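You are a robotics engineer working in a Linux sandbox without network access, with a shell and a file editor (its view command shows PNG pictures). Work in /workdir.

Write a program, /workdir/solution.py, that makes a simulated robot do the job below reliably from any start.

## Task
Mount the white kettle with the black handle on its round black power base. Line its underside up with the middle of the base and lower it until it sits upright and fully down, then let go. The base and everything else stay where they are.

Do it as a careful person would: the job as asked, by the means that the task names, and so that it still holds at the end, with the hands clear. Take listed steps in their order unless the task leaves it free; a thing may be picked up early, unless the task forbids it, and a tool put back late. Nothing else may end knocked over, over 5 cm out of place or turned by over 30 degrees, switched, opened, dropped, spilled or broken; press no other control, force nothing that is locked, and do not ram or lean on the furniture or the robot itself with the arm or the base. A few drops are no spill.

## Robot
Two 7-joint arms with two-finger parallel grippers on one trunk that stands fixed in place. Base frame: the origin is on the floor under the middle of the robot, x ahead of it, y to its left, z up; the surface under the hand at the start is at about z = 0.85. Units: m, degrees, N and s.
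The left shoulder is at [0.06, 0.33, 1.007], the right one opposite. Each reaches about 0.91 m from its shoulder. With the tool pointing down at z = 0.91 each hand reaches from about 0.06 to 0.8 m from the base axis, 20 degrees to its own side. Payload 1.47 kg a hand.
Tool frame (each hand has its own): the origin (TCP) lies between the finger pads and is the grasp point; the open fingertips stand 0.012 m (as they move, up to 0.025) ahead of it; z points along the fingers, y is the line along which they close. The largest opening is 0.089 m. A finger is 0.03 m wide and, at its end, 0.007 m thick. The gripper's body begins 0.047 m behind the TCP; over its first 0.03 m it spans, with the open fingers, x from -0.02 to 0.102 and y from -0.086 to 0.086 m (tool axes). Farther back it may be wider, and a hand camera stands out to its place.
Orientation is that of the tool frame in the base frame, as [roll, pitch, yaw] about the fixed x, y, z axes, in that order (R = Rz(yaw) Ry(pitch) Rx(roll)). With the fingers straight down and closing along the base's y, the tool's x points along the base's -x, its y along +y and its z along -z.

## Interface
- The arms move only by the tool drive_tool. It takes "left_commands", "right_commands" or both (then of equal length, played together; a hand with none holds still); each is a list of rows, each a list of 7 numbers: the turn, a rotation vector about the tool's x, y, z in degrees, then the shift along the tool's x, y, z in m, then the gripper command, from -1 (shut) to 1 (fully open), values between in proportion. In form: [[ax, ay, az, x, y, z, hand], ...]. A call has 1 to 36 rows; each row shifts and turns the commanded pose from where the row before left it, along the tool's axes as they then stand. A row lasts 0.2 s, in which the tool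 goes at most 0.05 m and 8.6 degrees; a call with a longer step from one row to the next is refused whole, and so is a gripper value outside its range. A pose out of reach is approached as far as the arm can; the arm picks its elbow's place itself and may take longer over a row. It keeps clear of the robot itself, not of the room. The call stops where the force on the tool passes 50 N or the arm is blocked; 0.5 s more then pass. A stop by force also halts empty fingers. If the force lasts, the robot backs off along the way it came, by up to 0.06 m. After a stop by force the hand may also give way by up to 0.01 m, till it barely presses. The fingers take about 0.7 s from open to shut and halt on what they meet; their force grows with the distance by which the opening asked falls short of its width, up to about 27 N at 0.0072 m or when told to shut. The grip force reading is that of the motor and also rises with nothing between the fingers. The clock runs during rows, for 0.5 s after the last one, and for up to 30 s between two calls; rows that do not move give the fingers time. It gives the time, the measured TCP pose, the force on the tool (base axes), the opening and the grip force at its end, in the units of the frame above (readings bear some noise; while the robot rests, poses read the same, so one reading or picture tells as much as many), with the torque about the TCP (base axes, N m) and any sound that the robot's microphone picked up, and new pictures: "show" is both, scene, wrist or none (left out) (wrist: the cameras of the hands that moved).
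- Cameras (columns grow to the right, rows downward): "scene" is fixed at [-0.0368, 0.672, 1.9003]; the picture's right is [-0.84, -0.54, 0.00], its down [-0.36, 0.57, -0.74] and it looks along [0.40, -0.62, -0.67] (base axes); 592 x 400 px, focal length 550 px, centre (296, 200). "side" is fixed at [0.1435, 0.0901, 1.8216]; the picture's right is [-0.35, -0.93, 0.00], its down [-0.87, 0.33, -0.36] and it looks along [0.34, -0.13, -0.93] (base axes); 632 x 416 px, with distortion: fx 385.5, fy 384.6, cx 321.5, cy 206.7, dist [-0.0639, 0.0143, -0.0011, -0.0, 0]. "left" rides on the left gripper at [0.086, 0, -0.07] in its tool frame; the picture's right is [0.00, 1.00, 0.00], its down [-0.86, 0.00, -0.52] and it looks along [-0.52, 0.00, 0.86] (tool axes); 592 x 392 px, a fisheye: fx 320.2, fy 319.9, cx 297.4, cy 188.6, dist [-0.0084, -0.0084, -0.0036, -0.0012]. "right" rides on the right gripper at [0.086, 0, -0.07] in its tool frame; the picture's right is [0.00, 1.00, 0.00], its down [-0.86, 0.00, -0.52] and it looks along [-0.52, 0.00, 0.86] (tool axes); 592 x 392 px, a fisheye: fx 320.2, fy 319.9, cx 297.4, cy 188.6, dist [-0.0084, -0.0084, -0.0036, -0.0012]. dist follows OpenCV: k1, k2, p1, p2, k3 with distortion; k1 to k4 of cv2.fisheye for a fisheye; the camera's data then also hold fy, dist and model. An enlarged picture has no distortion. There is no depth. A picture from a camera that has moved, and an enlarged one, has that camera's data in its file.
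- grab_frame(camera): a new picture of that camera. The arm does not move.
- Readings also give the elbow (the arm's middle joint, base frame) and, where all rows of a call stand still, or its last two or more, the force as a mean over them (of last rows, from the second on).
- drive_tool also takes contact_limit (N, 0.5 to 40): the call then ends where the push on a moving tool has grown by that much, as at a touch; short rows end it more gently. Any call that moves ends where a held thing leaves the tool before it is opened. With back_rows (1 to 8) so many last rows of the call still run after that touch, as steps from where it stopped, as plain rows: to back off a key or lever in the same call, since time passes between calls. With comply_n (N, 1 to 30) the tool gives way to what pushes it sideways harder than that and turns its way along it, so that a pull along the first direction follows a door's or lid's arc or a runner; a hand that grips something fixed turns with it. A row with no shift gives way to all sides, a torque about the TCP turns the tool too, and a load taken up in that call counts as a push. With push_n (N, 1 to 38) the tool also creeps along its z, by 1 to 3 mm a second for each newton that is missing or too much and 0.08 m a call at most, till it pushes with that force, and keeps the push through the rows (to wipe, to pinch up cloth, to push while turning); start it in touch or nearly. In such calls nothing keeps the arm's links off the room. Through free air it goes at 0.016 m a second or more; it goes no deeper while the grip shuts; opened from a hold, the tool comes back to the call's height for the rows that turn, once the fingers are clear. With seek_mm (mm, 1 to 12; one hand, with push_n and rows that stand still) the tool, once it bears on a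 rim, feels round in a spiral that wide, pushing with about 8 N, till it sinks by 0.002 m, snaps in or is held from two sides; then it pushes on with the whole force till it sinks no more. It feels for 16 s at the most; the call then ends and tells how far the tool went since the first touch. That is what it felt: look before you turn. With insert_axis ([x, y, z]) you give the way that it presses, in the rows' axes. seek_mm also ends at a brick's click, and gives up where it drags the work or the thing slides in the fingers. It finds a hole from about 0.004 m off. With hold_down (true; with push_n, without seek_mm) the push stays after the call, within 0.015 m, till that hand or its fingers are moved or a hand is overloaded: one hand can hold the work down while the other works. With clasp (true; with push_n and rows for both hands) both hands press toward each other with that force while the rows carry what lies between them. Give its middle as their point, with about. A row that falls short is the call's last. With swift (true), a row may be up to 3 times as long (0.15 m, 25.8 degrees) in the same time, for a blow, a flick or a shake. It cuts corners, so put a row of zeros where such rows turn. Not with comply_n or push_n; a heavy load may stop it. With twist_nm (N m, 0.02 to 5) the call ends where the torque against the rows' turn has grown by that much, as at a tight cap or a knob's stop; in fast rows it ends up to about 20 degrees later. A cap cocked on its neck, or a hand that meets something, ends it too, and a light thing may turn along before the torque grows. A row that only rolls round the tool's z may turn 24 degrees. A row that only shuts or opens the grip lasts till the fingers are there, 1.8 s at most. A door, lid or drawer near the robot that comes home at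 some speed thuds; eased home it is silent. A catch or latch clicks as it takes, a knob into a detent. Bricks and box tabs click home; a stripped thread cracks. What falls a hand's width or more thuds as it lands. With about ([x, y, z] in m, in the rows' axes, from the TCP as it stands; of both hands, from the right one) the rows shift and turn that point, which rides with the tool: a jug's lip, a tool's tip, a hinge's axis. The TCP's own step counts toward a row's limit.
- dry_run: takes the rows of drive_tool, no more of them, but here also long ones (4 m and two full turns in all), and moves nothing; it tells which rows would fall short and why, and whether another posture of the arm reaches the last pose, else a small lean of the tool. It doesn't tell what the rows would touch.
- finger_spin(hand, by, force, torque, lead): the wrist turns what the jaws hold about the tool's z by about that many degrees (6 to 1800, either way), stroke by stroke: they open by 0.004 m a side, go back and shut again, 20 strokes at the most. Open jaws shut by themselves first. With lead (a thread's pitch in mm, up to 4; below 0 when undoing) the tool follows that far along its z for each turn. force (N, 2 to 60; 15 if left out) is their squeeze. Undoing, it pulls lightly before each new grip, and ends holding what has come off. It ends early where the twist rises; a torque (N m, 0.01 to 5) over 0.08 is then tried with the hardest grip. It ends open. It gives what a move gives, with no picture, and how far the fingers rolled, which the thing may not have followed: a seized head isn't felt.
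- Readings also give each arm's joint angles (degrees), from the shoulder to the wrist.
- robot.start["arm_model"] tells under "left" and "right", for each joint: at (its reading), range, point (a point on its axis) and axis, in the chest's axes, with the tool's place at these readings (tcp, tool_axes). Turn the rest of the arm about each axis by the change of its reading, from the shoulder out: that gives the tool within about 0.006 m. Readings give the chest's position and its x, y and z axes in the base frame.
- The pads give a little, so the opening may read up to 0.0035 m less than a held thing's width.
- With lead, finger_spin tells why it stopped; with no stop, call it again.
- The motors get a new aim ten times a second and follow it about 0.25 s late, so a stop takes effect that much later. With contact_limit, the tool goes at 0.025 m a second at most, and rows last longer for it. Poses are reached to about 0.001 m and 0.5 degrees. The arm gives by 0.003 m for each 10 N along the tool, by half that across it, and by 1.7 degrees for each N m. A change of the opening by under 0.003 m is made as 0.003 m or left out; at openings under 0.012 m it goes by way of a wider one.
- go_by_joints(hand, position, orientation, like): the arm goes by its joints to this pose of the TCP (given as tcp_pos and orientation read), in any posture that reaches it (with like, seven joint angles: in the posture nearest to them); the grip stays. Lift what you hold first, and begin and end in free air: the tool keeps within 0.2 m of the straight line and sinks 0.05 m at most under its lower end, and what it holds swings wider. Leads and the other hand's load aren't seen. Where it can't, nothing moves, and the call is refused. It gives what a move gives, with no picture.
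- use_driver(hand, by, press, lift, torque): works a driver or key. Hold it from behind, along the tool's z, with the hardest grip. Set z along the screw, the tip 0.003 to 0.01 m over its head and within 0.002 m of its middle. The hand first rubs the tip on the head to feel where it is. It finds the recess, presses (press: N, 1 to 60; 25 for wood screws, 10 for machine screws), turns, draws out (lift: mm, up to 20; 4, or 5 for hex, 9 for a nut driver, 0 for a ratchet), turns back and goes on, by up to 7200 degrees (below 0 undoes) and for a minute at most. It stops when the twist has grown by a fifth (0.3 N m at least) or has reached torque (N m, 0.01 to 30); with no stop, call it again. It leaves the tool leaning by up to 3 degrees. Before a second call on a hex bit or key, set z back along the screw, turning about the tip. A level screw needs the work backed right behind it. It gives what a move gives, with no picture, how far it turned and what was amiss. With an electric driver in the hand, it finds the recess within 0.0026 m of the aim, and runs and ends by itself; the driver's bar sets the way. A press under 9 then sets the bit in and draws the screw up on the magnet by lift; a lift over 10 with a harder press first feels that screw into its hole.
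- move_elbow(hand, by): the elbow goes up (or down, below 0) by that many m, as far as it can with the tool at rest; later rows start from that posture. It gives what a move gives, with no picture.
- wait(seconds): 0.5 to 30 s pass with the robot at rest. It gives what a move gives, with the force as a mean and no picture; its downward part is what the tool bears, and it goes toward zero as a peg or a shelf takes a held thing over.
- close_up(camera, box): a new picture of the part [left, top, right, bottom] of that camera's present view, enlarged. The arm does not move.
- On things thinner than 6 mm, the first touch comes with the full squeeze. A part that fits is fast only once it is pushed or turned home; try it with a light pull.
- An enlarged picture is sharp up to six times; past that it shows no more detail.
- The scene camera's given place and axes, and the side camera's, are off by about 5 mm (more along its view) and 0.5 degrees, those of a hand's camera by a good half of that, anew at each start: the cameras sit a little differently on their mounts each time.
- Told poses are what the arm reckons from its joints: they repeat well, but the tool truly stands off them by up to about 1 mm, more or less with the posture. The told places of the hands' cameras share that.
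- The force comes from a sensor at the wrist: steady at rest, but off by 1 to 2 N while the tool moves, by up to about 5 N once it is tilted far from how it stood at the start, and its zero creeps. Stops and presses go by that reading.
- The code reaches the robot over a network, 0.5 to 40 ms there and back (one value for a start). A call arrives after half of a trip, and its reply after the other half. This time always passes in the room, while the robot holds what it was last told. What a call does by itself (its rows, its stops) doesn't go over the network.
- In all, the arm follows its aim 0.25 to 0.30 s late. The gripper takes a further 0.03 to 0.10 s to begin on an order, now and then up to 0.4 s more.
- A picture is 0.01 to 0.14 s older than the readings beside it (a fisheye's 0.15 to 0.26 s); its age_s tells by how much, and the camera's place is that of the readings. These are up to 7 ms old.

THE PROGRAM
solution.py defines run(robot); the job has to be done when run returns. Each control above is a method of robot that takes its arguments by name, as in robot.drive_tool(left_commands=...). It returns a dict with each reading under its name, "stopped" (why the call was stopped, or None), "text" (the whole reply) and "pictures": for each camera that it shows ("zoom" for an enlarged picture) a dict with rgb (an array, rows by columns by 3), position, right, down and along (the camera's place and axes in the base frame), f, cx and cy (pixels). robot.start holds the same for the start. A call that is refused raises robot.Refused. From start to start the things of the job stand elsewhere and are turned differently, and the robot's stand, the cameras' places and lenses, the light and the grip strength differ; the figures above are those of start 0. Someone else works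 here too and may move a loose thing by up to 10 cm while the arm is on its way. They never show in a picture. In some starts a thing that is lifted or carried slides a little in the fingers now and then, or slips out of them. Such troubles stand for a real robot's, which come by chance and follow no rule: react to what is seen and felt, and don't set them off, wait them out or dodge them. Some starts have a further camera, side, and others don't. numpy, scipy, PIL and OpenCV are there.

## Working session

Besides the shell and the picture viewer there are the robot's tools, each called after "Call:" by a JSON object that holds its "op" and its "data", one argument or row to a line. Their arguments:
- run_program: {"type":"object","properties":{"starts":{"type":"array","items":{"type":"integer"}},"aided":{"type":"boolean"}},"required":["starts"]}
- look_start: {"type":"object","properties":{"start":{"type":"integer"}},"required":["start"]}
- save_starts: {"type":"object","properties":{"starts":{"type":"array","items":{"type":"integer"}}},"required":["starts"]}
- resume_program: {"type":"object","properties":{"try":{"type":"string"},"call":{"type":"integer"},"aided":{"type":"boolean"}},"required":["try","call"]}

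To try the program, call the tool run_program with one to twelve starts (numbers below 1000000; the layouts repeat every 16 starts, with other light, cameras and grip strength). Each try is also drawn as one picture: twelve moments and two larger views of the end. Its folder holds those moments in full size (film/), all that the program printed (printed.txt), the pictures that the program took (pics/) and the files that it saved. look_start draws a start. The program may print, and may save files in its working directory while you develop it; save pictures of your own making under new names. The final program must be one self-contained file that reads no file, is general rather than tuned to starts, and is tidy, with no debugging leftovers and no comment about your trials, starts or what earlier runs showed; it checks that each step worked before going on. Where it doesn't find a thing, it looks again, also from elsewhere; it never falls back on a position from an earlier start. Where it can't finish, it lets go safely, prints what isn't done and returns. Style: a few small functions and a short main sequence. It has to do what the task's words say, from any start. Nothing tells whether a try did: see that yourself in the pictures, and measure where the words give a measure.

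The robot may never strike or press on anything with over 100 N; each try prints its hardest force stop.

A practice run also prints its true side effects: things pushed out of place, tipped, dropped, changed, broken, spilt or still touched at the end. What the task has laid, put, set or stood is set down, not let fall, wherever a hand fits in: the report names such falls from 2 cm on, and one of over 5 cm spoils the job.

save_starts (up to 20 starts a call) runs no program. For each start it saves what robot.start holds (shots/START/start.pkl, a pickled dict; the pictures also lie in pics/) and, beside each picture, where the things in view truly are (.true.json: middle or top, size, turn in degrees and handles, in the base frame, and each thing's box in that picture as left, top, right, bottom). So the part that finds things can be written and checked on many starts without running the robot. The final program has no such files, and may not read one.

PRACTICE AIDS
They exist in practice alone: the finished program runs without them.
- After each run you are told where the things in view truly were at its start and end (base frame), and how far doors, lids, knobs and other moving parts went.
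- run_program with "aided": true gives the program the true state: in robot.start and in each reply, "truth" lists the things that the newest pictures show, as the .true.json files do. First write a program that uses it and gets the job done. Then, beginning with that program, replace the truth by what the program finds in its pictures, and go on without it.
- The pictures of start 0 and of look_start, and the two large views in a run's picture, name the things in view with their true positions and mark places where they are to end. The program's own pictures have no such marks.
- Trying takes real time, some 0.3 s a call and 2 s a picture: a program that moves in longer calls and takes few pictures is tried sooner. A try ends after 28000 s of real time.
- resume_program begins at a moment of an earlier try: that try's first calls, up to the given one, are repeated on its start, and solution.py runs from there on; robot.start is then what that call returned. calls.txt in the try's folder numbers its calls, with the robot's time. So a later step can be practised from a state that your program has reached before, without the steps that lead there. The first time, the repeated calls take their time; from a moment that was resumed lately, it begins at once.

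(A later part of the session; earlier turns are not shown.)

Call:
{"op": "run_program", "data": {
  "starts": [28,30,25,0,2,8,10,15],
  "aided": true
}}

```text
start 28: the program ran to its end; ended at 201 s after 149 calls; force stops 0; side effects: none; picture: runs/025_start28/film.png
truly, at the start (base frame, m): kettle middle [0.319, 0.116, 0.948], turned -83.0 degrees; kettle base top [0.81, 0.02, 0.867], turned -154.0 degrees; kettle lid middle [0.316, 0.144, 1.049], turned to -0.0 degrees (shut 0.0, open 82.0); electric pot lid middle [0.723, -0.33, 1.065], turned -90.0 degrees; electric pot heat dial middle [0.593, -0.33, 0.902], turned to 210.0 degrees (shut 210.0, open 0.0); electric pot middle [0.723, -0.33, 0.945], turned -90.0 degrees; measuring jug middle [0.498, -0.165, 0.922], turned -90.0 degrees; kettle switch middle [0.226, 0.081, 0.872], turned to 0.0 degrees (shut 0.0, open 14.0); rice bowl middle [0.515, 0.315, 0.884], turned -90.0 degrees; saucer middle [0.565, 0.167, 0.86], turned -90.0 degrees; electric pot plug middle [0.888, -0.13, 0.965], turned -90.0 degrees; electric pot cord middle [0.847, -0.167, 0.872]; kitchen scale tare button middle [0.675, 0.221, 0.869], slid to -0.0 (shut 0.0, open 0.002)
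truly, at the end (base frame, m): kettle middle [0.791, -0.002, 0.965], turned -119.0 degrees; kettle base top [0.81, 0.02, 0.867], turned -154.0 degrees
truly, parts that move: kettle lid turns from 0 (shut) to 82 (open) degrees: -0 at the start, -0 to -0 on the way, -0 at the end; electric pot heat dial turns from 210 (shut) to 0 (open) degrees: 210 at the start, 210 to 210 on the way, 210 at the end; kettle switch turns from 0 (shut) to 14 (open) degrees: 0 at the start, 0 to 0 on the way, 0 at the end; kitchen scale tare button slides from 0 (shut) to 2 (open) mm: -0 at the start, -0 to -0 on the way, -0 at the end
survey e[-1 -3  0] 0.1 -0 [9, 10] 3 cord -10
   stop drive_tool stopped in row 25 (left hand): the force on the tool changed [-2.2, -0.9, 0.8]
 ! approach the hand met something on its way to the handle K-B [-457   38    0] tilt 0.0 yaw -83 86
Attempt 1: the hand met something on its way to the handle.
survey e[-1 -3  0] 0.3 0 [9, 10] 3 cord -10
approach right side 1.0 dip 30 cost 0.88 e[1 0 0] 0.1 -0 72
carry 1.1/-115 0.8/-94 0.5/-92 0.1/-127 0.0/-129 0.0/-129
   re 85 e[-4 -3  0] 1.1 -0 K-B [-36   6  22] tilt 3.5 yaw -131 F [ 0  0 -7] 23 est 30
   re 108 e[ 1 -7 -6] 0.2 -0 K-B [-11   8  22] tilt 0.3 yaw -119 F [-4  2 -9] 24 est 2
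   re 108 e[ 1 -7 -6] 0.3 -0 K-B [-9  7 22] tilt 0.2 yaw -119 F [ -4   3 -10] 24 est 2
inspect None 0.6 [112, 114] [4, 9] K-B [-4  5 17] tilt 0.0 yaw -119
The kettle sits on its base.
time 200.9

start 30: the program ran to its end; ended at 209 s after 157 calls; force stops 0; side effects: none; picture: runs/025_start30/film.png
truly, at the start (base frame, m): kettle middle [0.33, 0.005, 0.948], turned -18.0 degrees; kettle base top [0.859, -0.003, 0.867], turned -158.0 degrees; kettle lid middle [0.303, 0.014, 1.049], turned to -0.0 degrees (shut 0.0, open 82.0); kettle switch middle [0.323, -0.094, 0.872], turned to -0.0 degrees (shut 0.0, open 14.0); measuring jug middle [0.548, -0.165, 0.922], turned -90.0 degrees; saucer middle [0.615, 0.167, 0.86], turned -90.0 degrees; rice bowl middle [0.565, 0.315, 0.884], turned -90.0 degrees; electric pot heat dial middle [0.643, -0.33, 0.902], turned to 210.0 degrees (shut 210.0, open 0.0); kitchen scale tare button middle [0.725, 0.221, 0.869], slid to -0.0 (shut 0.0, open 0.002)
truly, at the end (base frame, m): kettle middle [0.841, 0.026, 0.964], turned 117.0 degrees; kettle base top [0.86, -0.006, 0.867], turned -152.0 degrees
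truly, parts that move: kettle lid turns from 0 (shut) to 82 (open) degrees: -0 at the start, -0 to -0 on the way, -0 at the end; kettle switch turns from 0 (shut) to 14 (open) degrees: -0 at the start, -0 to -0 on the way, 0 at the end; electric pot heat dial turns from 210 (shut) to 0 (open) degrees: 210 at the start, 210 to 210 on the way, 210 at the end; kitchen scale tare button slides from 0 (shut) to 2 (open) mm: -0 at the start, -0 to -0 on the way, -0 at the end
survey e[-4  1  0] 0.4 0 [3, 9] 3 cord -20
   stop drive_tool stopped in row 23 (left hand): the force on the tool changed [-0.3, 0.1, 0.2]
 ! approach the hand met something on its way to the handle K-B [-512   54    0] tilt 0.0 yaw -14 82
Attempt 1: the hand met something on its way to the handle.
survey e[-4  0  0] 0.2 -0 [3, 9] 3 cord -20
approach left side -1.0 dip 30 cost 0.93 e[4 1 0] 0.3 -0 80
   ha 71 e[-4  5 -5] 0.8 0 K-B [-255   70   40] tilt 0.3 yaw 53 F [ 0  0 -9] 23 est 260
carry 0.3/125 0.2/118 0.1/122 0.1/122 0.1/120 0.0/120 0.0/120
   re 86 e[-5  2  0] 0.2 1 K-B [-28  11  22] tilt 4.4 yaw 119 F [-1  0 -5] 23 est 29
   re 92 e[-5  1  0] 0.4 0 K-B [-2  1 16] tilt 0.0 yaw 117 F [-8  8 -4] 24 est 1
   re 93 e[-5  1  0] 0.4 1 K-B [-2  3 16] tilt 0.0 yaw 116 F [-8  8 -4] 24 est 1
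inspect None 0.5 [111, 111] [8, 2] K-B [-5  5 17] tilt 0.0 yaw 117
The kettle sits on its base.
time 209.1

start 25: the program ran to its end; ended at 157 s after 104 calls; force stops 0; side effects: none; picture: runs/025_start25/film.png
truly, at the start (base frame, m): kettle middle [0.338, 0.158, 0.948], turned 77.0 degrees; kettle base top [0.846, 0.139, 0.867], turned 179.0 degrees; kettle lid middle [0.331, 0.13, 1.049], turned to -0.0 degrees (shut 0.0, open 82.0); electric pot heat dial middle [0.643, -0.28, 0.902], turned to 210.0 degrees (shut 210.0, open 0.0); measuring jug middle [0.548, -0.115, 0.922], turned -90.0 degrees; kettle switch middle [0.437, 0.16, 0.872], turned to -0.0 degrees (shut 0.0, open 14.0); electric pot lid middle [0.773, -0.28, 1.065], turned -90.0 degrees; electric pot middle [0.773, -0.28, 0.945], turned -90.0 degrees; rice bowl middle [0.565, 0.365, 0.884], turned -90.0 degrees; saucer middle [0.615, 0.217, 0.86], turned -90.0 degrees
truly, at the end (base frame, m): kettle middle [0.841, 0.107, 0.964], turned -96.0 degrees; kettle base top [0.846, 0.139, 0.867], turned 179.0 degrees
truly, parts that move: kettle lid turns from 0 (shut) to 82 (open) degrees: -0 at the start, -0 to -0 on the way, -0 at the end; electric pot heat dial turns from 210 (shut) to 0 (open) degrees: 210 at the start, 210 to 210 on the way, 210 at the end; kettle switch turns from 0 (shut) to 14 (open) degrees: -0 at the start, -0 to -0 on the way, 0 at the end; kitchen scale tare button slides from 0 (shut) to 2 (open) mm: -0 at the start, -0 to -0 on the way, -0 at the end
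survey e[ 7 -7  0] 0.5 0 [5, 9] 3 cord None
approach left side 1.0 dip 45 cost 1.13 e[-2  0  0] 0.2 -0 75
carry 0.5/-118 0.4/-104 0.3/-124 0.3/-107 0.2/-99 0.1/-102 0.0/-97 0.0/-97
   re 36 e[10 14 -3] 1.5 1 K-B [-1  5 19] tilt 2.3 yaw -94 F [-4  0 -7] 23 est 12
   re 36 e[ 9 12  0] 1.9 2 K-B [-3 -3 17] tilt 0.0 yaw -95 F [ 0  0 -6] 23 est 2
inspect None 0.1 [103, 74] [6, 1] K-B [-2 -1 16] tilt 0.0 yaw -96
The kettle sits on its base.
time 156.9

start 0: the program ran to its end; ended at 130 s after 84 calls; force stops 0; side effects: none; picture: runs/025_start0/film.png
truly, at the start (base frame, m): kettle middle [0.343, -0.019, 0.948], turned 58.0 degrees; kettle base top [0.808, 0.049, 0.867], turned -166.0 degrees; kettle lid middle [0.327, -0.043, 1.049], turned to -0.0 degrees (shut 0.0, open 82.0); kettle switch middle [0.437, -0.05, 0.872], turned to -0.0 degrees (shut 0.0, open 14.0); measuring jug middle [0.548, -0.215, 0.922], turned -90.0 degrees; rice bowl middle [0.565, 0.265, 0.884], turned -90.0 degrees; saucer middle [0.615, 0.117, 0.86], turned -90.0 degrees; electric pot heat dial middle [0.643, -0.38, 0.902], turned to 210.0 degrees (shut 210.0, open 0.0); kitchen scale tare button middle [0.725, 0.175, 0.869], slid to -0.0 (shut 0.0, open 0.002); teaspoon middle [0.535, 0.505, 0.857], turned -68.0 degrees
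truly, at the end (base frame, m): kettle middle [0.788, 0.078, 0.964], turned 118.0 degrees; kettle base top [0.808, 0.049, 0.867], turned -166.0 degrees
truly, parts that move: kettle lid turns from 0 (shut) to 82 (open) degrees: -0 at the start, -0 to -0 on the way, -0 at the end; kettle switch turns from 0 (shut) to 14 (open) degrees: -0 at the start, -0 to -0 on the way, 0 at the end; electric pot heat dial turns from 210 (shut) to 0 (open) degrees: 210 at the start, 210 to 210 on the way, 210 at the end; kitchen scale tare button slides from 0 (shut) to 2 (open) mm: -0 at the start, -0 to -0 on the way, -0 at the end
survey e[4 1 0] 0.5 0 [9, 8] 3 cord None
approach right side -1.0 dip 30 cost 0.4 e[-1  5  0] 0.2 0 70
carry 0.3/124 0.2/124 0.2/121 0.1/119 0.0/119 0.0/120
   re 83 e[-6  0 -1] 0.3 -0 K-B [-5  1 17] tilt 1.0 yaw 118 F [ 0  0 -7] 23 est 3
inspect None 0.5 [125, 117] [4, 8] K-B [-5  2 16] tilt 0.0 yaw 118
The kettle sits on its base.
time 130.1

start 2: the program ran to its end; ended at 166 s after 108 calls; force stops 0; side effects: none; picture: runs/025_start2/film.png
truly, at the start (base frame, m): kettle middle [0.42, 0.103, 0.948], turned -88.0 degrees; kettle base top [0.74, 0.028, 0.867], turned -90.0 degrees; kettle lid middle [0.42, 0.131, 1.049], turned to -0.0 degrees (shut 0.0, open 82.0); kettle switch middle [0.325, 0.076, 0.872], turned to -0.0 degrees (shut 0.0, open 14.0); measuring jug middle [0.548, -0.165, 0.922], turned -90.0 degrees; rice bowl middle [0.565, 0.315, 0.884], turned -90.0 degrees; saucer middle [0.615, 0.167, 0.86], turned -90.0 degrees; electric pot heat dial middle [0.643, -0.33, 0.902], turned to 210.0 degrees (shut 210.0, open 0.0); kitchen scale tare button middle [0.725, 0.221, 0.869], slid to -0.0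 (shut 0.0, open 0.002)
truly, at the end (base frame, m): kettle middle [0.709, 0.023, 0.964], turned -174.0 degrees
truly, parts that move: kettle lid turns from 0 (shut) to 82 (open) degrees: -0 at the start, -0 to -0 on the way, -0 at the end; kettle switch turns from 0 (shut) to 14 (open) degrees: -0 at the start, -0 to -0 on the way, 0 at the end; electric pot heat dial turns from 210 (shut) to 0 (open) degrees: 210 at the start, 210 to 210 on the way, 210 at the end; kitchen scale tare button slides from 0 (shut) to 2 (open) mm: -0 at the start, -0 to -0 on the way, -0 at the end
survey e[-8 -4  0] 0.1 1 [8, 9] 3 cord None
 ! approach the kettle has been moved K-B [-356  195    0] tilt 0.0 yaw -90 -3
Attempt 1: the kettle has been moved.
survey e[-8 -3  0] 0.1 1 [8, 7] 3 cord None
approach left side 1.0 dip 45 cost 0.57 e[-4 -1  0] 0.2 -0 65
   ha 72 e[-7 -8  4] 0.7 0 K-B [-292  140   42] tilt 0.1 yaw -113 F [ 0  0 -9] 23 est 323
   ha 88 e[-9 -2  0] 0.2 0 K-B [-3 30 31] tilt 2.1 yaw -170 F [ 0  0 -9] 23 est 32
carry 0.6/-173 0.3/-174 0.2/-174 0.1/-173 0.1/-173 0.1/-176
   re 86 e[-8 -1  0] 0.1 1 K-B [-1 -3 16] tilt 0.0 yaw -174 F [-1  1 -6] 23 est 1
inspect None 0.6 [126, 103] [7, 2] K-B [ 0 -2 16] tilt 0.0 yaw -174
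The kettle sits on its base.
time 165.9

start 8: the program ran to its end; ended at 142 s after 90 calls; force stops 0; side effects: none; picture: runs/025_start8/film.png
truly, at the start (base frame, m): kettle middle [0.268, 0.08, 0.948], turned 5.0 degrees; kettle base top [0.773, 0.048, 0.867], turned -110.0 degrees; kettle lid middle [0.24, 0.078, 1.049], turned to -0.0 degrees (shut 0.0, open 82.0); measuring jug middle [0.498, -0.115, 0.922], turned -90.0 degrees; rice bowl middle [0.515, 0.365, 0.884], turned -90.0 degrees; saucer middle [0.565, 0.217, 0.86], turned -90.0 degrees; kettle switch middle [0.301, -0.014, 0.872], turned to -0.0 degrees (shut 0.0, open 14.0); kitchen scale tare button middle [0.675, 0.271, 0.869], slid to -0.0 (shut 0.0, open 0.002); electric pot heat dial middle [0.593, -0.28, 0.902], turned to 210.0 degrees (shut 210.0, open 0.0); electric pot lid middle [0.723, -0.28, 1.065], turned -90.0 degrees; ramekin middle [0.648, 0.525, 0.901], turned -90.0 degrees; kitchen scale middle [0.765, 0.32, 0.859], turned -94.0 degrees; teaspoon middle [0.485, 0.605, 0.857], turned -68.0 degrees; electric pot middle [0.723, -0.28, 0.945], turned -90.0 degrees
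truly, at the end (base frame, m): kettle middle [0.76, 0.078, 0.964], turned 120.0 degrees; kettle base top [0.773, 0.048, 0.867], turned -109.0 degrees
truly, parts that move: kettle lid turns from 0 (shut) to 82 (open) degrees: -0 at the start, -0 to -0 on the way, -0 at the end; kettle switch turns from 0 (shut) to 14 (open) degrees: -0 at the start, -0 to -0 on the way, 0 at the end; kitchen scale tare button slides from 0 (shut) to 2 (open) mm: -0 at the start, -0 to -0 on the way, -0 at the end; electric pot heat dial turns from 210 (shut) to 0 (open) degrees: 210 at the start, 210 to 210 on the way, 210 at the end
survey e[-1  1  0] 0.3 0 [4, 2] 3 cord None
approach left side -1.0 dip 45 cost 0.68 e[ 1 -1  0] 0.1 0 72
carry 0.4/126 0.3/129 0.3/126 0.2/116 0.0/118 0.0/120 0.0/120
   re 90 e[-3 -4  0] 0.7 0 K-B [ 3  4 16] tilt 0.0 yaw 120 F [ 0  0 -6] 23 est 2
inspect None 0.3 [122, 113] [6, 1] K-B [ 2  3 16] tilt 0.0 yaw 120
The kettle sits on its base.
time 142.3

start 10: the program ran to its end; ended at 131 s after 84 calls; force stops 0; side effects: none; picture: runs/025_start10/film.png
truly, at the start (base frame, m): kettle middle [0.323, 0.092, 0.948], turned 60.0 degrees; kettle base top [0.82, 0.011, 0.868], turned -151.0 degrees; kettle lid middle [0.308, 0.068, 1.049], turned to -0.0 degrees (shut 0.0, open 82.0); measuring jug middle [0.548, -0.215, 0.922], turned -90.0 degrees; kettle switch middle [0.418, 0.065, 0.872], turned to -0.0 degrees (shut 0.0, open 14.0); rice bowl middle [0.565, 0.265, 0.884], turned -90.0 degrees; saucer middle [0.615, 0.117, 0.86], turned -90.0 degrees; electric pot heat dial middle [0.643, -0.38, 0.902], turned to 210.0 degrees (shut 210.0, open 0.0)
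truly, at the end (base frame, m): kettle middle [0.804, 0.037, 0.964], turned 120.0 degrees
truly, parts that move: kettle lid turns from 0 (shut) to 82 (open) degrees: -0 at the start, -0 to -0 on the way, -0 at the end; kettle switch turns from 0 (shut) to 14 (open) degrees: -0 at the start, -0 to -0 on the way, 0 at the end; electric pot heat dial turns from 210 (shut) to 0 (open) degrees: 210 at the start, 210 to 210 on the way, 210 at the end; kitchen scale tare button slides from 0 (shut) to 2 (open) mm: -0 at the start, -0 to -0 on the way, -0 at the end
survey e[-5 -5  0] 0.4 0 [4, 7] 3 cord None
approach right side -1.0 dip 45 cost 0.27 e[-4 -1  0] 0.4 -0 64
carry 0.2/130 0.1/128 0.1/127 0.0/118 0.0/120 0.0/119
   re 77 e[ 4  3 -1] 0.4 -0 K-B [-1 -1 16] tilt 0.5 yaw 120 F [ 0  0 -6] 23 est 2
inspect None 0.4 [127, 108] [3, 12] K-B [ 0 -1 16] tilt 0.0 yaw 120
The kettle sits on its base.
time 130.5

start 15: the program ran to its end; ended at 236 s after 135 calls; force stops 0; side effects: none; picture: runs/025_start15/film.png
truly, at the start (base frame, m): kettle middle [0.447, 0.084, 0.948], turned 0.0 degrees; kettle base top [0.844, 0.04, 0.867], turned -1.0 degrees; kettle lid middle [0.419, 0.084, 1.049], turned to -0.0 degrees (shut 0.0, open 82.0); kettle switch middle [0.472, -0.013, 0.872], turned to -0.0 degrees (shut 0.0, open 14.0); measuring jug middle [0.598, -0.165, 0.922], turned -90.0 degrees; rice bowl middle [0.615, 0.315, 0.884], turned -90.0 degrees; electric pot heat dial middle [0.693, -0.33, 0.902], turned to 210.0 degrees (shut 210.0, open 0.0); saucer middle [0.665, 0.167, 0.86], turned -90.0 degrees
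truly, at the end (base frame, m): kettle middle [0.846, 0.012, 0.964], turned -84.0 degrees; kettle base top [0.844, 0.04, 0.867], turned -1.0 degrees
truly, parts that move: kettle lid turns from 0 (shut) to 82 (open) degrees: -0 at the start, -0 to -0 on the way, -0 at the end; kettle switch turns from 0 (shut) to 14 (open) degrees: -0 at the start, -0 to -0 on the way, 0 at the end; electric pot heat dial turns from 210 (shut) to 0 (open) degrees: 210 at the start, 210 to 210 on the way, 210 at the end; kitchen scale tare button slides from 0 (shut) to 2 (open) mm: -0 at the start, -0 to -0 on the way, -0 at the end
survey e[-5  5  0] 0.4 -0 [6, 14] 3 cord None
   stop drive_tool stopped in row 15 (right hand): the force on the tool change [0.9, -0.8, -0.1]
 ! approach the hand met something on its way to the handle K-B [-429   46    0] tilt 0.0 yaw 0 78
Attempt 1: the hand met something on its way to the handle.
survey e[-6  4  0] 0.4 -0 [7, 14] 3 cord None
   stop drive_tool stopped in row 14 (left hand): the force on the tool changed [0.5, 1.5, 0.5]
 ! approach the hand met something on its way to the handle K-B [-429   45    0] tilt 0.0 yaw 0 60
Attempt 2: the hand met something on its way to the handle.
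survey e[ 2 -8  0] 0.7 -0 [7, 14] 3 cord None
approach right side 1.0 dip 38 cost 0.58 e[-4  1  0] 0.4 0 78
carry 0.4/-75 0.3/-78 0.3/-85 0.1/-89 0.0/-84 0.1/-84
   re 125 e[-8  2  0] 0.2 0 K-B [-1  2 16] tilt 0.4 yaw -84 F [ 0  0 -7] 23 est 2
inspect None 0.6 [128, 90] [3, 2] K-B [-1  3 16] tilt 0.0 yaw -84
The kettle sits on its base.
time 235.8
```

```bash
cd /workdir && ls && cat mk.sh && cat dev/p_head.py dev/p_see.py
```

```text
dev
final.py
mk.sh
mont.py
pics
res.sh
runs
shots
show.py
solution.py
start0
v
#!/bin/bash
cd /workdir; cat dev/p_head.py dev/p_see.py dev/p_arm.py dev/p_rig.py dev/p_job.py > final.py
if [ "$1" = dbg ]; then cat final.py dev/tr.py dev/dbg.py > solution.py; else cp final.py solution.py; fi
python3 -c "import ast;ast.parse(open('solution.py').read())"; wc -l final.py
"""Mount the kettle on its power base.

One hand takes the upright of the handle from the side, with a finger through the
loop, so that the kettle stays level. The other hand's camera watches it. Kettle,
base and their tall neighbours are found by fitting their outlines to the pictures.
Poses are 4 x 4 matrices in the robot's base frame; lengths are in metres.
"""
import itertools

import cv2
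import numpy as np
from scipy.spatial.transform import Rotation

OUTWARD = {"left": 1, "right": -1}
OTHER = {"left": "right", "right": "left"}
UP = np.array([0.0, 0.0, 1.0])
COUNTER_Z = 0.85
SEAT_HEIGHT = 0.016         # floor of the base's dish, over the counter
CARRY_HEIGHT = 0.042        # the kettle's foot on its way, over the counter
HAND_EYE = np.array([0.086, 0.0, -0.07])
EYE_SLANT = np.radians(31)  # between a hand camera's view and the fingers
BAR_POINT = np.array([0.125, 0.0, 0.105])  # where the handle is held, in the kettle's frame
BAR_LEAN = np.radians(2.5)
HOVER = 0.16                # over the grip: clear of the kettle's top
SHUT, LOOSE, AJAR, WIDE = -1.0, -0.15, 0.05, 1.0


class Trouble(Exception):
    """A step did not work."""


# ---------------------------------------------------------------- geometry

def unit(v):
    return v / np.linalg.norm(v, axis=-1, keepdims=True)


def frame(position=(0, 0, 0), turn=(0, 0, 0)):
    """Pose, or stack of poses, from positions and rotation vectors."""
    position, turn = np.broadcast_arrays(np.asarray(position, float), np.asarray(turn, float))
    pose = np.tile(np.eye(4), position.shape[:-1] + (1, 1))
    pose[..., :3, :3] = Rotation.from_rotvec(turn.copy()).as_matrix()
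    pose[..., :3, 3] = position
    return pose


def turn_of(matrix):
    return Rotation.from_matrix(matrix[..., :3, :3]).as_rotvec()


def yaw_of(pose):
    return np.arctan2(pose[1, 0], pose[0, 0])


def tilt_of(pose):
    return np.degrees(np.arccos(min(1.0, pose[2, 2])))


def gap(a, b):
    """Level distance between two poses."""
    return np.hypot(*(a[:2, 3] - b[:2, 3]))


def moved(pose, points):
    return points @ pose[:3, :3].T + pose[:3, 3]


def handle_grip(side, dip):
    """The tool's pose in the kettle's frame, coming at the handle from side +1 or -1 and from above."""
    bar = np.array([-np.sin(BAR_LEAN), 0.0, np.cos(BAR_LEAN)])
    across = np.array([0.0, side, 0.0])
    z = np.cos(dip) * across - np.sin(dip) * bar
    x = np.sin(dip) * across + np.cos(dip) * bar
    grip = frame(BAR_POINT)
    grip[:3, :3] = np.column_stack([x, np.cross(z, x), z])
    return backed_off(grip, 0.008)


def backed_off(tool, back, up=0.0):
    return frame(up * UP) @ tool @ frame([0, 0, -back])


def viewing_pose(eye, target):
    """Tool pose that puts its camera at eye, with target in the picture just clear of the fingers."""
    ray = np.subtract(target, eye)
    pitch = np.arctan2(np.hypot(*ray[:2]), -ray[2]) - EYE_SLANT + np.radians(10)
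    tool = frame(eye, np.arctan2(ray[1], ray[0]) * UP) @ frame(turn=[0, np.pi - pitch, 0])
    return tool @ frame(-HAND_EYE)


# ---------------------------------------------------------------- pictures

class View:
    """A picture, the camera that took it and the balls (x, y, z, radius) that may stand in its way."""

    def __init__(self, picture, screens):
        self.picture, self.screens = picture, screens
        self.eye = np.array(picture["position"])
        self.axes = np.array([picture[name] for name in ("right", "down", "along")])
        grey = cv2.GaussianBlur(picture["rgb"].mean(2, dtype=np.float32), (0, 0), 0.7)
        self.light = np.sqrt(grey / np.percentile(grey, 95))
        self.faint = 3 * np.median(np.abs(np.diff(self.light[::2, ::2]))) + 0.02

    def pixels(self, points):
        picture, seen = self.picture, (points - self.eye) @ self.axes.T
        flat = seen[..., :2] / np.maximum(seen[..., 2:], 1e-3)
        if picture.get("model") == "fisheye":
            slope = np.linalg.norm(flat, axis=-1, keepdims=True) + 1e-9
            angle = np.arctan(slope)
            flat *= angle * np.polyval([*picture["dist"][::-1], 1], angle ** 2) / slope
        return flat * (picture["f"], picture.get("fy", picture["f"])) + (picture["cx"], picture["cy"])

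    def sample(self, points):
        """Brightness at a two-dimensional array of points; NaN outside the picture."""
        return cv2.remap(self.light, self.pixels(points).astype(np.float32), None, cv2.INTER_LINEAR, borderValue=np.nan)


def circle(radius, height, count=60):
    angle = np.linspace(0, 2 * np.pi, count, endpoint=False)
    return on_axis(radius, angle, height)


def on_axis(radius, angle, height):
    return np.stack(np.broadcast_arrays(radius * np.cos(angle), radius * np.sin(angle), height), -1)


def polyline(corners, count):
    corners = np.array(corners)
    run = np.append(0, np.linalg.norm(np.diff(corners, axis=0), axis=1).cumsum())
    return np.column_stack([np.interp(np.linspace(0, run[-1], count), run, column) for column in corners.T])


def edge(line, eye, thickness=0.0):
    """Points of a line that has its dark side on the left, each with the way across to that side."""
    across = unit(np.cross(np.gradient(line, axis=0), line - eye))
    return np.hstack([line - thickness * across, across])


def balls_of(centres, radii):
    return np.column_stack([centres, np.broadcast_to(radii, len(centres))])


def screened(points, eye, balls):
    """Which points lie behind one of the balls."""
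    ray, to_ball = unit(eye - points)[:, None], balls[:, :3] - points[:, None]
    along = (to_ball * ray).sum(2, keepdims=True).clip(0)
    return (np.linalg.norm(to_ball - along * ray, axis=2) < balls[:, 3]).any(1)


# ---------------------------------------------------------------- outlines

FOOT_RADIUS, BODY_TOP, BODY_TAPER, HANDLE_RADIUS = 0.075, 0.197, 0.112, 0.0106
HANDLE = polyline([[0.065, 0, 0.18], [0.1, 0, 0.1825], [0.112, 0, 0.1755], [0.121, 0, 0.161], [0.124, 0, 0.118],
                   [0.126, 0, 0.068], [0.1175, 0, 0.0535], [0.1, 0, 0.045], [0.081, 0, 0.041]], 36)
GAUGE = moved(frame(turn=np.radians(-102) * UP), polyline(
    [[0.0767, 0.012, 0.037], [0.065, 0.012, 0.146], [0.065, -0.012, 0.146], [0.0767, -0.012, 0.037]], 28))
SPOUT = polyline([[-0.048, 0.027, 0.199], [-0.066, 0.014, 0.199], [-0.0745, 0.004, 0.199],
                  [-0.0745, -0.004, 0.199], [-0.066, -0.014, 0.199], [-0.048, -0.027, 0.199]], 24)


def body_radius(height):
    return 0.082 - BODY_TAPER * height


def kettle_edges(eye):
    """The kettle's flanks, foot, lid, gauge and handle, as far as they show from an eye in its own frame."""
    bearing, heights = np.arctan2(eye[1], eye[0]), np.linspace(0.03, 0.175, 24)
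    radii = body_radius(heights)
    spread = np.arccos(np.clip(body_radius(eye[2]) / np.hypot(*eye[:2]), -1, 1))
    front = bearing + np.radians(np.linspace(-80, 80, 36))
    lines = [on_axis(radii, bearing - spread, heights), on_axis(radii, bearing + spread, heights)[::-1],
             on_axis(0.0787, front[::-1], 0.0193), on_axis(0.0584, front[np.cos(front) > -0.82], 0.1988), SPOUT]
    lines += [GAUGE] * int(unit(GAUGE[:, :2].mean(0)) @ unit(eye - GAUGE.mean(0))[:2] > 0.2)
    edges = np.vstack([edge(line, eye) for line in lines]
                      + [edge(line, eye, HANDLE_RADIUS) for line in (HANDLE, HANDLE[::-1])])
    points = edges[:, :3]
    x, y, z = (points + unit(eye - points) * np.linspace(0.004, 0.2, 30)[:, None, None]).T
    behind_body = ((np.hypot(x, y) < body_radius(z) - 0.0015) & (z < BODY_TOP)).any(1)
    return edges[~behind_body & ~screened(points, eye, balls_of(HANDLE, HANDLE_RADIUS - 0.001))]


def kettle_balls(kettle):
    heights = np.linspace(0.03, 0.18, 6)
    return balls_of(moved(kettle, heights[:, None] * UP), body_radius(heights))


def base_edges(eye):
    """The base's rim and the groove inside it."""
    bearing = np.arctan2(eye[1], eye[0])
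    groove = on_axis(0.0785, bearing + np.radians(np.linspace(80, 280, 50)), 0.019)
    return np.vstack([edge(circle(0.09, 0.0245, 90)[::-1], eye), edge(groove, eye)])


def seek_edges(view, pose, outline, reach):
    """Seek the outline's edges within reach: their points, ways across, offsets and clearness (0 to 1)."""
    edges = outline(moved(np.linalg.inv(pose), view.eye))
    points, across = moved(pose, edges[:, :3]), edges[:, 3:] @ pose[:3, :3].T
    offsets = np.arange(-reach, reach + 1e-6, 0.0004)
    line = points[:, None] + offsets[:, None] * across[:, None]
    drop = view.sample(line - 0.001 * across[:, None]) - view.sample(line + 0.001 * across[:, None])
    shown = ~np.isnan(drop).any(1) & ~screened(points, view.eye, view.screens)
    drop = drop[shown]
    peak = (drop >= np.roll(drop, 1, 1)) & (drop >= np.roll(drop, -1, 1)) & (np.abs(offsets) < reach - 0.0003)
    clear = np.where(peak, drop.clip(0) ** 2 / (drop ** 2 + view.faint ** 2), 0)
    best = (clear * (1 - 0.5 * (offsets / reach) ** 2)).argmax(1)
    return points[shown], across[shown], offsets[best], clear[np.arange(len(best)), best]


def deviation(pose, guess):
    return np.append((pose - guess)[:3, 3], turn_of(pose @ np.linalg.inv(guess)))


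def nudged(pose, step):
    return frame(pose[:3, 3] + step[:3], step[3:]) @ frame(turn=turn_of(pose))


def refine(view, pose, guess, outline, slack):
    """Pull the outline from pose onto the picture's edges, against springs toward guess."""
    for reach in (0.012, 0.009, 0.006, 0.004, 0.004, 0.004):
        points, across, offset, clear = seek_edges(view, pose, outline, reach)
        jac = np.hstack([across, np.cross(points - pose[:3, 3], across)])
        springs, step = np.diag(slack ** -2), np.zeros(6)
        for spread in reach * np.array([1, 0.7, 0.5, 0.35, 0.25]):
            weighted = jac.T * clear / (1 + ((offset - jac @ step) / spread) ** 2) ** 2 / (reach / 2) ** 2
            step = np.linalg.solve(weighted @ jac + springs, weighted @ offset - springs @ deviation(pose, guess))
        pose = nudged(pose, step)
    return pose


def support(view, pose, outline, blur=0.0015):
    """By how many points the outline is better borne out by the picture than a chance one."""
    *_, offset, clear = seek_edges(view, pose, outline, 0.0025 + blur)
    return (clear * np.exp(-(offset / blur) ** 2) - 0.2).sum()


def fit(view, guess, outline, slack):
    """The pose near guess that suits the picture best; slack is the likely error of guess in shift and turn."""
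    slack = np.array(slack)
    steps = np.vstack([np.zeros(6), np.random.default_rng(0).normal(0, slack, (15, 6))])
    poses = [refine(view, nudged(guess, step), guess, outline, slack) for step in steps]
    scores = [support(view, pose, outline) - 0.5 * np.sum((deviation(pose, guess) / slack) ** 2) for pose in poses]
    return poses[np.argmax(scores)], max(scores)


def fit_any_yaw(views, guess, slack):
    """Fit the kettle to several pictures without knowing where its handle points."""
    poses = [fit(view, guess, kettle_edges, slack)[0] for view in views]
    poses = [pose @ frame(turn=-yaw_of(pose) * UP) for pose in poses]
    turns = frame(turn=np.radians(np.arange(0, 360, 3))[:, None] * UP)
    turn = max(turns, key=lambda t: sum(support(view, pose @ t, kettle_edges, 0.003) for view, pose in zip(views, poses)))
    return [fit(view, pose @ turn, kettle_edges, slack) for view, pose in zip(views, poses)]


CELL = 0.003
GRID = np.stack(np.meshgrid(np.arange(0.1, 1.05, CELL), np.arange(-0.6, 0.6, CELL)), -1)


def ring_scores(view, radius, height):
    """How much of a level circle of this size shows round each point of GRID."""
    light = view.sample(np.dstack([GRID, np.full(GRID.shape[:2], COUNTER_Z + height)]))
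    slope = np.nan_to_num(cv2.Sobel(light, -1, 1, 0) + 1j * cv2.Sobel(light, -1, 0, 1))
    grain = slope ** 2 / (np.abs(slope) ** 2 + 0.1 ** 2)
    span = CELL * np.arange(-int(radius / CELL) - 4, int(radius / CELL) + 5)
    spoke = span + 1j * span[:, None]
    ring = np.exp(-((np.abs(spoke) - radius) / 0.004) ** 2)
    ring = np.exp(2j * np.angle(spoke)) * ring / ring.sum()
    scores = sum(cv2.filter2D(part(grain).astype(float), -1, part(ring)) for part in (np.real, np.imag))
    return cv2.dilate(scores, np.ones((3, 3)))


def find_rings(views, radius, height, count):
    """The likeliest places of such a circle, as (score, x, y)."""
    scores = cv2.GaussianBlur(np.mean([ring_scores(view, radius, height) for view in views], 0), (0, 0), 1)
    peaks = scores == cv2.dilate(scores, np.ones((15, 15)))
    found = np.column_stack([scores[peaks], GRID[peaks]])
    return found[np.argsort(-found[:, 0])[:count]]


BEARINGS = np.radians(np.arange(0, 360, 5))


def cord_scores(view, base):
    """The contrast of the clearest straight line across the base's dish, on each of the sides in BEARINGS."""
    out = np.arange(0.03, 0.071, 0.001)[:, None]
    along = np.sqrt(0.074 ** 2 - out ** 2).clip(max=0.04) * np.linspace(-1, 1, 40)
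    inner, outer = (np.stack(np.broadcast_arrays(x, along, 0.019), -1) for x in (out - 0.004, out))
    scores = []
    for side in base @ frame(turn=BEARINGS[:, None] * UP):
        contrast = (view.sample(moved(side, outer)) + 0.02) / (view.sample(moved(side, inner)) + 0.02)
        scores.append(np.abs(np.log(np.median(contrast, 1))).max())
    return np.nan_to_num(scores)
```

```bash
cd /workdir && cat dev/p_arm.py dev/p_rig.py
```

```text
# ---------------------------------------------------------------- arms and routes

class Arm:
    """Kinematics of one arm, for many postures at once."""

    RADII = np.array([70, 65, 70, 95, 65, 60, 50, 50, 60, 65, 55, 55, 30, 30]) / 1000

    def __init__(self, start, hand):
        model, self.outward = start["arm_model"][hand], OUTWARD[hand]
        chest = np.array(start["chest position"])
        self.zero = np.radians(model["at"])
        self.low, self.high = np.radians(model["range"]).T
        self.points = np.array(model["point"]) + chest
        self.axes = unit(np.array(model["axis"]))
        self.tool = frame(model["tcp"] + chest, turn_of(np.array(model["tool_axes"]).T))

    def forward(self, q):
        """Tool poses, and each joint's place and axis."""
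        pose, points, axes = np.tile(np.eye(4), (len(q), 1, 1)), [], []
        for point, axis, angle in zip(self.points, self.axes, (q - self.zero).T):
            points.append(pose[:, :3, :3] @ point + pose[:, :3, 3])
            axes.append(pose[:, :3, :3] @ axis)
            pose = pose @ frame(point, angle[:, None] * axis) @ frame(-point)
        return pose @ self.tool, np.stack(points, 1), np.stack(axes, 1)

    def solve(self, goal, q, rounds):
        """Postures near q for the goal poses, and how far each falls short."""
        for _ in range(rounds):
            tool, points, axes = self.forward(q)
            error = np.hstack([(goal - tool)[:, :3, 3], 0.3 * turn_of(goal @ np.linalg.inv(tool))])
            jac = np.concatenate([np.cross(axes, tool[:, None, :3, 3] - points), 0.3 * axes], 2)
            step = (jac @ np.linalg.solve(jac.swapaxes(1, 2) @ jac + 1e-4 * np.eye(6), error[..., None]))[..., 0]
            step /= np.maximum(1, np.abs(step).max(1, keepdims=True) / 0.4)
            q = np.clip(q + step, self.low, self.high)
        return q, np.linalg.norm(error, axis=1)

    def postures(self, goal, now):
        """A spread of postures that reach the goal."""
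        seeds = np.random.default_rng(0).uniform(self.low, self.high, (200, 7))
        q, short = self.solve(goal, np.vstack([now, seeds]), 40)
        return q[short < 1e-3]

    def balls(self, q):
        """Centres of balls of RADII that cover the arm, from the shoulder to the fingers."""
        tool, points, axes = self.forward(q)
        shoulder, elbow, wrist = points[:, 0], points[:, 3], points[:, 4]
        _, a2, _, a4, a5, a6, _ = self.outward * axes.swapaxes(0, 1)
        links = [shoulder, shoulder - 0.085 * a2, (shoulder + elbow) / 2 - 0.03 * a2, elbow - 0.04 * a4,
                 wrist + 0.26 * a5, wrist + 0.17 * a5, wrist + 0.09 * a5 + 0.07 * a6, wrist + 0.07 * a6, wrist]
        hand = [[0, 0, -0.24], [0, 0, -0.15], [0, 0, -0.07], HAND_EYE, [0, 0, 0]]
        return np.stack(links + [tool[:, :3, :3] @ p + tool[:, :3, 3] for p in hand], 1)


# Balls round the kettle's body, the fingers at its handle, the handle's foot and the switch.
LOAD_CENTRES = np.array([[0, 0, 0.06], [0, 0, 0.14], [0.125, 0, 0.1], [0.12, 0, 0.05], [0.055, -0.1, 0.02]])
LOAD_RADII = np.array([0.08, 0.075, 0.045, 0.02, 0.018])


def crowding(room):
    """Cost of the room left (in m, any number of values per posture) falling under 5 cm."""
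    return (np.clip(0.05 - room, 0, None) ** 2).reshape(len(room), -1).max(1) / 0.05 ** 2


def room_between(centres, radii, other_centres, other_radii):
    return np.linalg.norm(centres[:, :, None] - other_centres[:, None], axis=-1) - radii[:, None] - other_radii


def room_to_posts(centres, radii, posts):
    """Room between balls and upright cylinders (x, y, radius, top)."""
    posts = np.array(posts)
    aside = np.linalg.norm(centres[:, :, None, :2] - posts[:, :2], axis=-1) - posts[:, 2]
    above = centres[:, :, None, 2] - posts[:, 3]
    inside = np.maximum(aside, above).clip(max=0)
    return np.hypot(aside.clip(0), above.clip(0)) + inside - radii[:, None]


def posture_cost(rig, hand, q, posts):
    """How near postures come to joint stops, the robot itself, the furniture and the posts."""
    arm, radii = rig.arms[hand], Arm.RADII
    balls = arm.balls(q)
    others = rig.balls(OTHER[hand])
    camera_mast, own_foot = (-0.085, 0, 0.04, 2.0), (*arm.points[0, :2], 0.07, 1.04)
    under_cupboard = np.maximum(0.64 - balls[..., 0], 1.45 - balls[..., 2]) - radii
    rooms = [0.12 * np.minimum(q - arm.low, arm.high - q),
             0.2 * (q[:, 3] - np.radians(28)),
             balls[:, 3, 2] - 1.10,
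             balls[:, 4:12, 2] - radii[4:12] - 0.90,
             under_cupboard,
             0.68 - np.abs(balls[..., 1]) - radii,
             room_to_posts(balls, radii, posts + [camera_mast]),
             room_to_posts(balls[:, 6:], radii[6:], [own_foot]),
             room_between(balls[:, 6:], radii[6:], balls[:, :3], radii[:3]),
             room_between(balls, radii, others[None], radii)]
    return sum(crowding(room) for room in rooms)


def swing_cost(rig, hand, q, posts):
    """Cost of going by the joints from the present posture to each of q."""
    now = rig.joints(hand)
    costs = [posture_cost(rig, hand, now + t * (q - now), posts) for t in np.linspace(0.1, 1, 10)]
    return np.max(costs, 0) + 0.02 * np.abs(q - now).sum(1)


def curved_routes(arm, kettle, base, grip, shapes):
    """Kettle poses (step, route) to the base for random bends, final headings and timings of the turn; their effort."""
    bend, slant, timing = shapes
    start, end = (np.append(pose[:2, 3], COUNTER_Z + CARRY_HEIGHT) for pose in (kettle, base))
    via = (start + end) / 2 + 0.7 * bend[:, None] * np.cross(UP, end - start)
    reach = np.arctan2(*(end - arm.points[0])[1::-1])
    heading = np.arctan2(*(kettle @ grip)[1::-1, 2])
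    turn = (reach - heading + np.pi) % (2 * np.pi) - np.pi + np.radians(65) * slant
    routes = [frame((1 - t) ** 2 * start + 2 * t * (1 - t) * via + t ** 2 * end,
                    (yaw_of(kettle) + turn * t ** (1.6 ** timing))[:, None] * UP) for t in np.linspace(0, 1, 21)]
    return np.array(routes), 0.1 * np.abs(turn) + 0.1 * bend ** 2


def route_cost(rig, hand, q, routes, grip, posts):
    """How tight each route gets for the arm and its load, at the worst and on the whole."""
    arm, costs = rig.arms[hand], []
    wall = routes[-1, 0, 0, 3] + 0.08  # it may stand right behind the base
    for poses in routes:
        before = q
        q, short = arm.solve(poses @ grip, q, 4)
        load = LOAD_CENTRES @ poses[:, :3, :3].swapaxes(1, 2) + poses[:, None, :3, 3]
        to_load = room_between(arm.balls(q)[:, :10], Arm.RADII[:10], load[:, :2], 0.08)
        costs.append(posture_cost(rig, hand, q, posts) + crowding(to_load) + 20 * (short > 0.002)
                     + 2 * crowding(room_to_posts(load, LOAD_RADII, posts) - 0.01)
                     + 10 * crowding(0.05 + wall - load[..., 0] - LOAD_RADII)
                     + crowding(0.1 - 0.25 * np.abs(q - before)))
    return 0.7 * np.max(costs, 0) + 0.3 * np.mean(costs, 0)


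def plan_carry(rig, hand, q, kettle, base, grip, posts):
    """The carry from one of the postures q that best bears small errors: (cost, index in q, kettle poses)."""
    rng = np.random.default_rng(0)
    routes, effort = curved_routes(rig.arms[hand], kettle, base, grip, rng.uniform(-1, 1, (3, 800)))
    picks = np.arange(len(effort)) % len(q)
    good = np.argsort(route_cost(rig, hand, q[picks], routes, grip, posts) + effort)[:30]
    trials = good.repeat(10)
    shaken = grip @ frame(*rng.normal(0, [[[0.004]], [[0.025]]], (2, len(trials), 3)))
    costs = route_cost(rig, hand, q[picks[trials]], routes[:, trials], shaken, posts).reshape(-1, 10).mean(1) + effort[good]
    best = good[costs.argmin()]
    return costs.min(), picks[best], routes[:, best]


def plan_pick(rig, hand, grip, kettle, base, posts):
    """Cost of doing the job with this hand from this side of the handle, and the posture to begin in."""
    arm = rig.arms[hand]
    first = q = arm.postures(backed_off(kettle @ grip, 0.07, HOVER), rig.joints(hand))
    if not len(q):
        return np.inf, None
    cost = swing_cost(rig, hand, q, posts + [kettle_post(kettle)])
    for back, up in ((0.07, HOVER / 2), (0.07, 0), (0, 0)):
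        q, short = arm.solve(backed_off(kettle @ grip, back, up), q, 5)
        cost = np.maximum(cost, posture_cost(rig, hand, q, posts) + 20 * (short > 0.002))
    good = np.argsort(cost)[:25]
    good = good[cost[good] < cost.min() + 0.5]
    carry_cost, index, _ = plan_carry(rig, hand, q[good], kettle, base, grip, posts)
    return carry_cost + cost[good[index]], first[good[index]]


def kettle_post(kettle):
    return (*kettle[:2, 3], 0.09, kettle[2, 3] + 0.22)



# ---------------------------------------------------------------- the robot

class Rig:
    """The robot with its latest readings."""

    def __init__(self, robot):
        self.robot, self.state = robot, robot.start
        self.arms = {hand: Arm(robot.start, hand) for hand in OTHER}
        self.jaws = dict.fromkeys(OTHER, WIDE)

    def tool(self, hand):
        turn = Rotation.from_euler("xyz", self.state[hand + "_orientation"], degrees=True)
        return frame(self.state[hand + "_tcp_pos"], turn.as_rotvec())

    def joints(self, hand):
        return np.radians(self.state[hand + "_joint angles"])

    def balls(self, hand):
        return self.arms[hand].balls(self.joints(hand)[None])[0]

    def rest(self):
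        self.state = self.robot.wait(seconds=0.5)

    def drive(self, hand, rows, **limits):
        """Play rows of six numbers; tells why they stopped short, if they did."""
        for i in range(0, len(rows), 36):
            commands = [[*map(float, row), self.jaws[hand]] for row in rows[i:i + 36]]
            self.state = self.robot.drive_tool(**{hand + "_commands": commands}, **limits)
            if self.state["stopped"]:
                return self.state["stopped"]
        return None

    def follow(self, hand, goals, step=0.03, **limits):
        """Go straight from goal pose to goal pose; tells why it stopped short, if it did."""
        rows = []
        for here, goal in zip([self.tool(hand)] + goals, goals):
            change = np.linalg.inv(here) @ goal
            turn, shift = turn_of(change), change[:3, 3]
            count = int(max(np.linalg.norm(shift) / step, np.linalg.norm(turn) / 0.1)) + 1
            rows += [np.append(np.degrees(turn), shift @ frame(turn=turn * i / count)[:3, :3]) / count
                     for i in range(count)]
        stop = self.drive(hand, rows, **limits)
        if not stop and np.linalg.norm((self.tool(hand) - goals[-1])[:3, 3]) > 0.02:
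            return "out of reach"
        return stop

    def set_jaws(self, hand, opening):
        self.jaws[hand] = opening
        self.drive(hand, np.zeros((6, 6)))

    def swing(self, hand, posture):
        """Go by the joints to a posture; tells whether the arm got there."""
        goal = self.arms[hand].forward(posture[None])[0][0]
        angles = Rotation.from_matrix(goal[:3, :3]).as_euler("xyz", degrees=True)
        try:
            self.state = self.robot.go_by_joints(hand=hand, position=goal[:3, 3].tolist(),
                                                 orientation=angles.tolist(), like=np.degrees(posture).tolist())
        except self.robot.Refused:
            return False
        return not self.state["stopped"]

    def look(self, hand):
        self.rest()
        half = self.state[hand + "_gripper_width"] / 2 + 0.008
        fingers = moved(self.tool(hand), np.array([[0, y, z] for y in (-half, half) for z in (-0.045, -0.025, -0.005)]))
        screens = np.vstack([balls_of(fingers, 0.016), balls_of(self.balls(OTHER[hand]), 0.85 * Arm.RADII)])
        return View(self.robot.grab_frame(camera=hand)["pictures"][hand], screens)

    def look_at(self, hand, target):
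        """Turn the hand about its camera toward a point, and look."""
        self.follow(hand, [viewing_pose(moved(self.tool(hand), HAND_EYE), target)])
        return self.look(hand)

    def zoom(self, hand, view, target, radius):
        """Enlarge what lies round a point in the hand's present view."""
        middle, half = view.pixels(target), view.picture["f"] * radius / np.linalg.norm(target - view.eye)
        box = np.clip([middle - half, middle + half], 0, view.light.shape[::-1]).astype(int)
        if (box[1] - box[0]).min() < half:
            return view
        return View(self.robot.close_up(camera=hand, box=box.ravel().tolist())["pictures"]["zoom"], view.screens)
```

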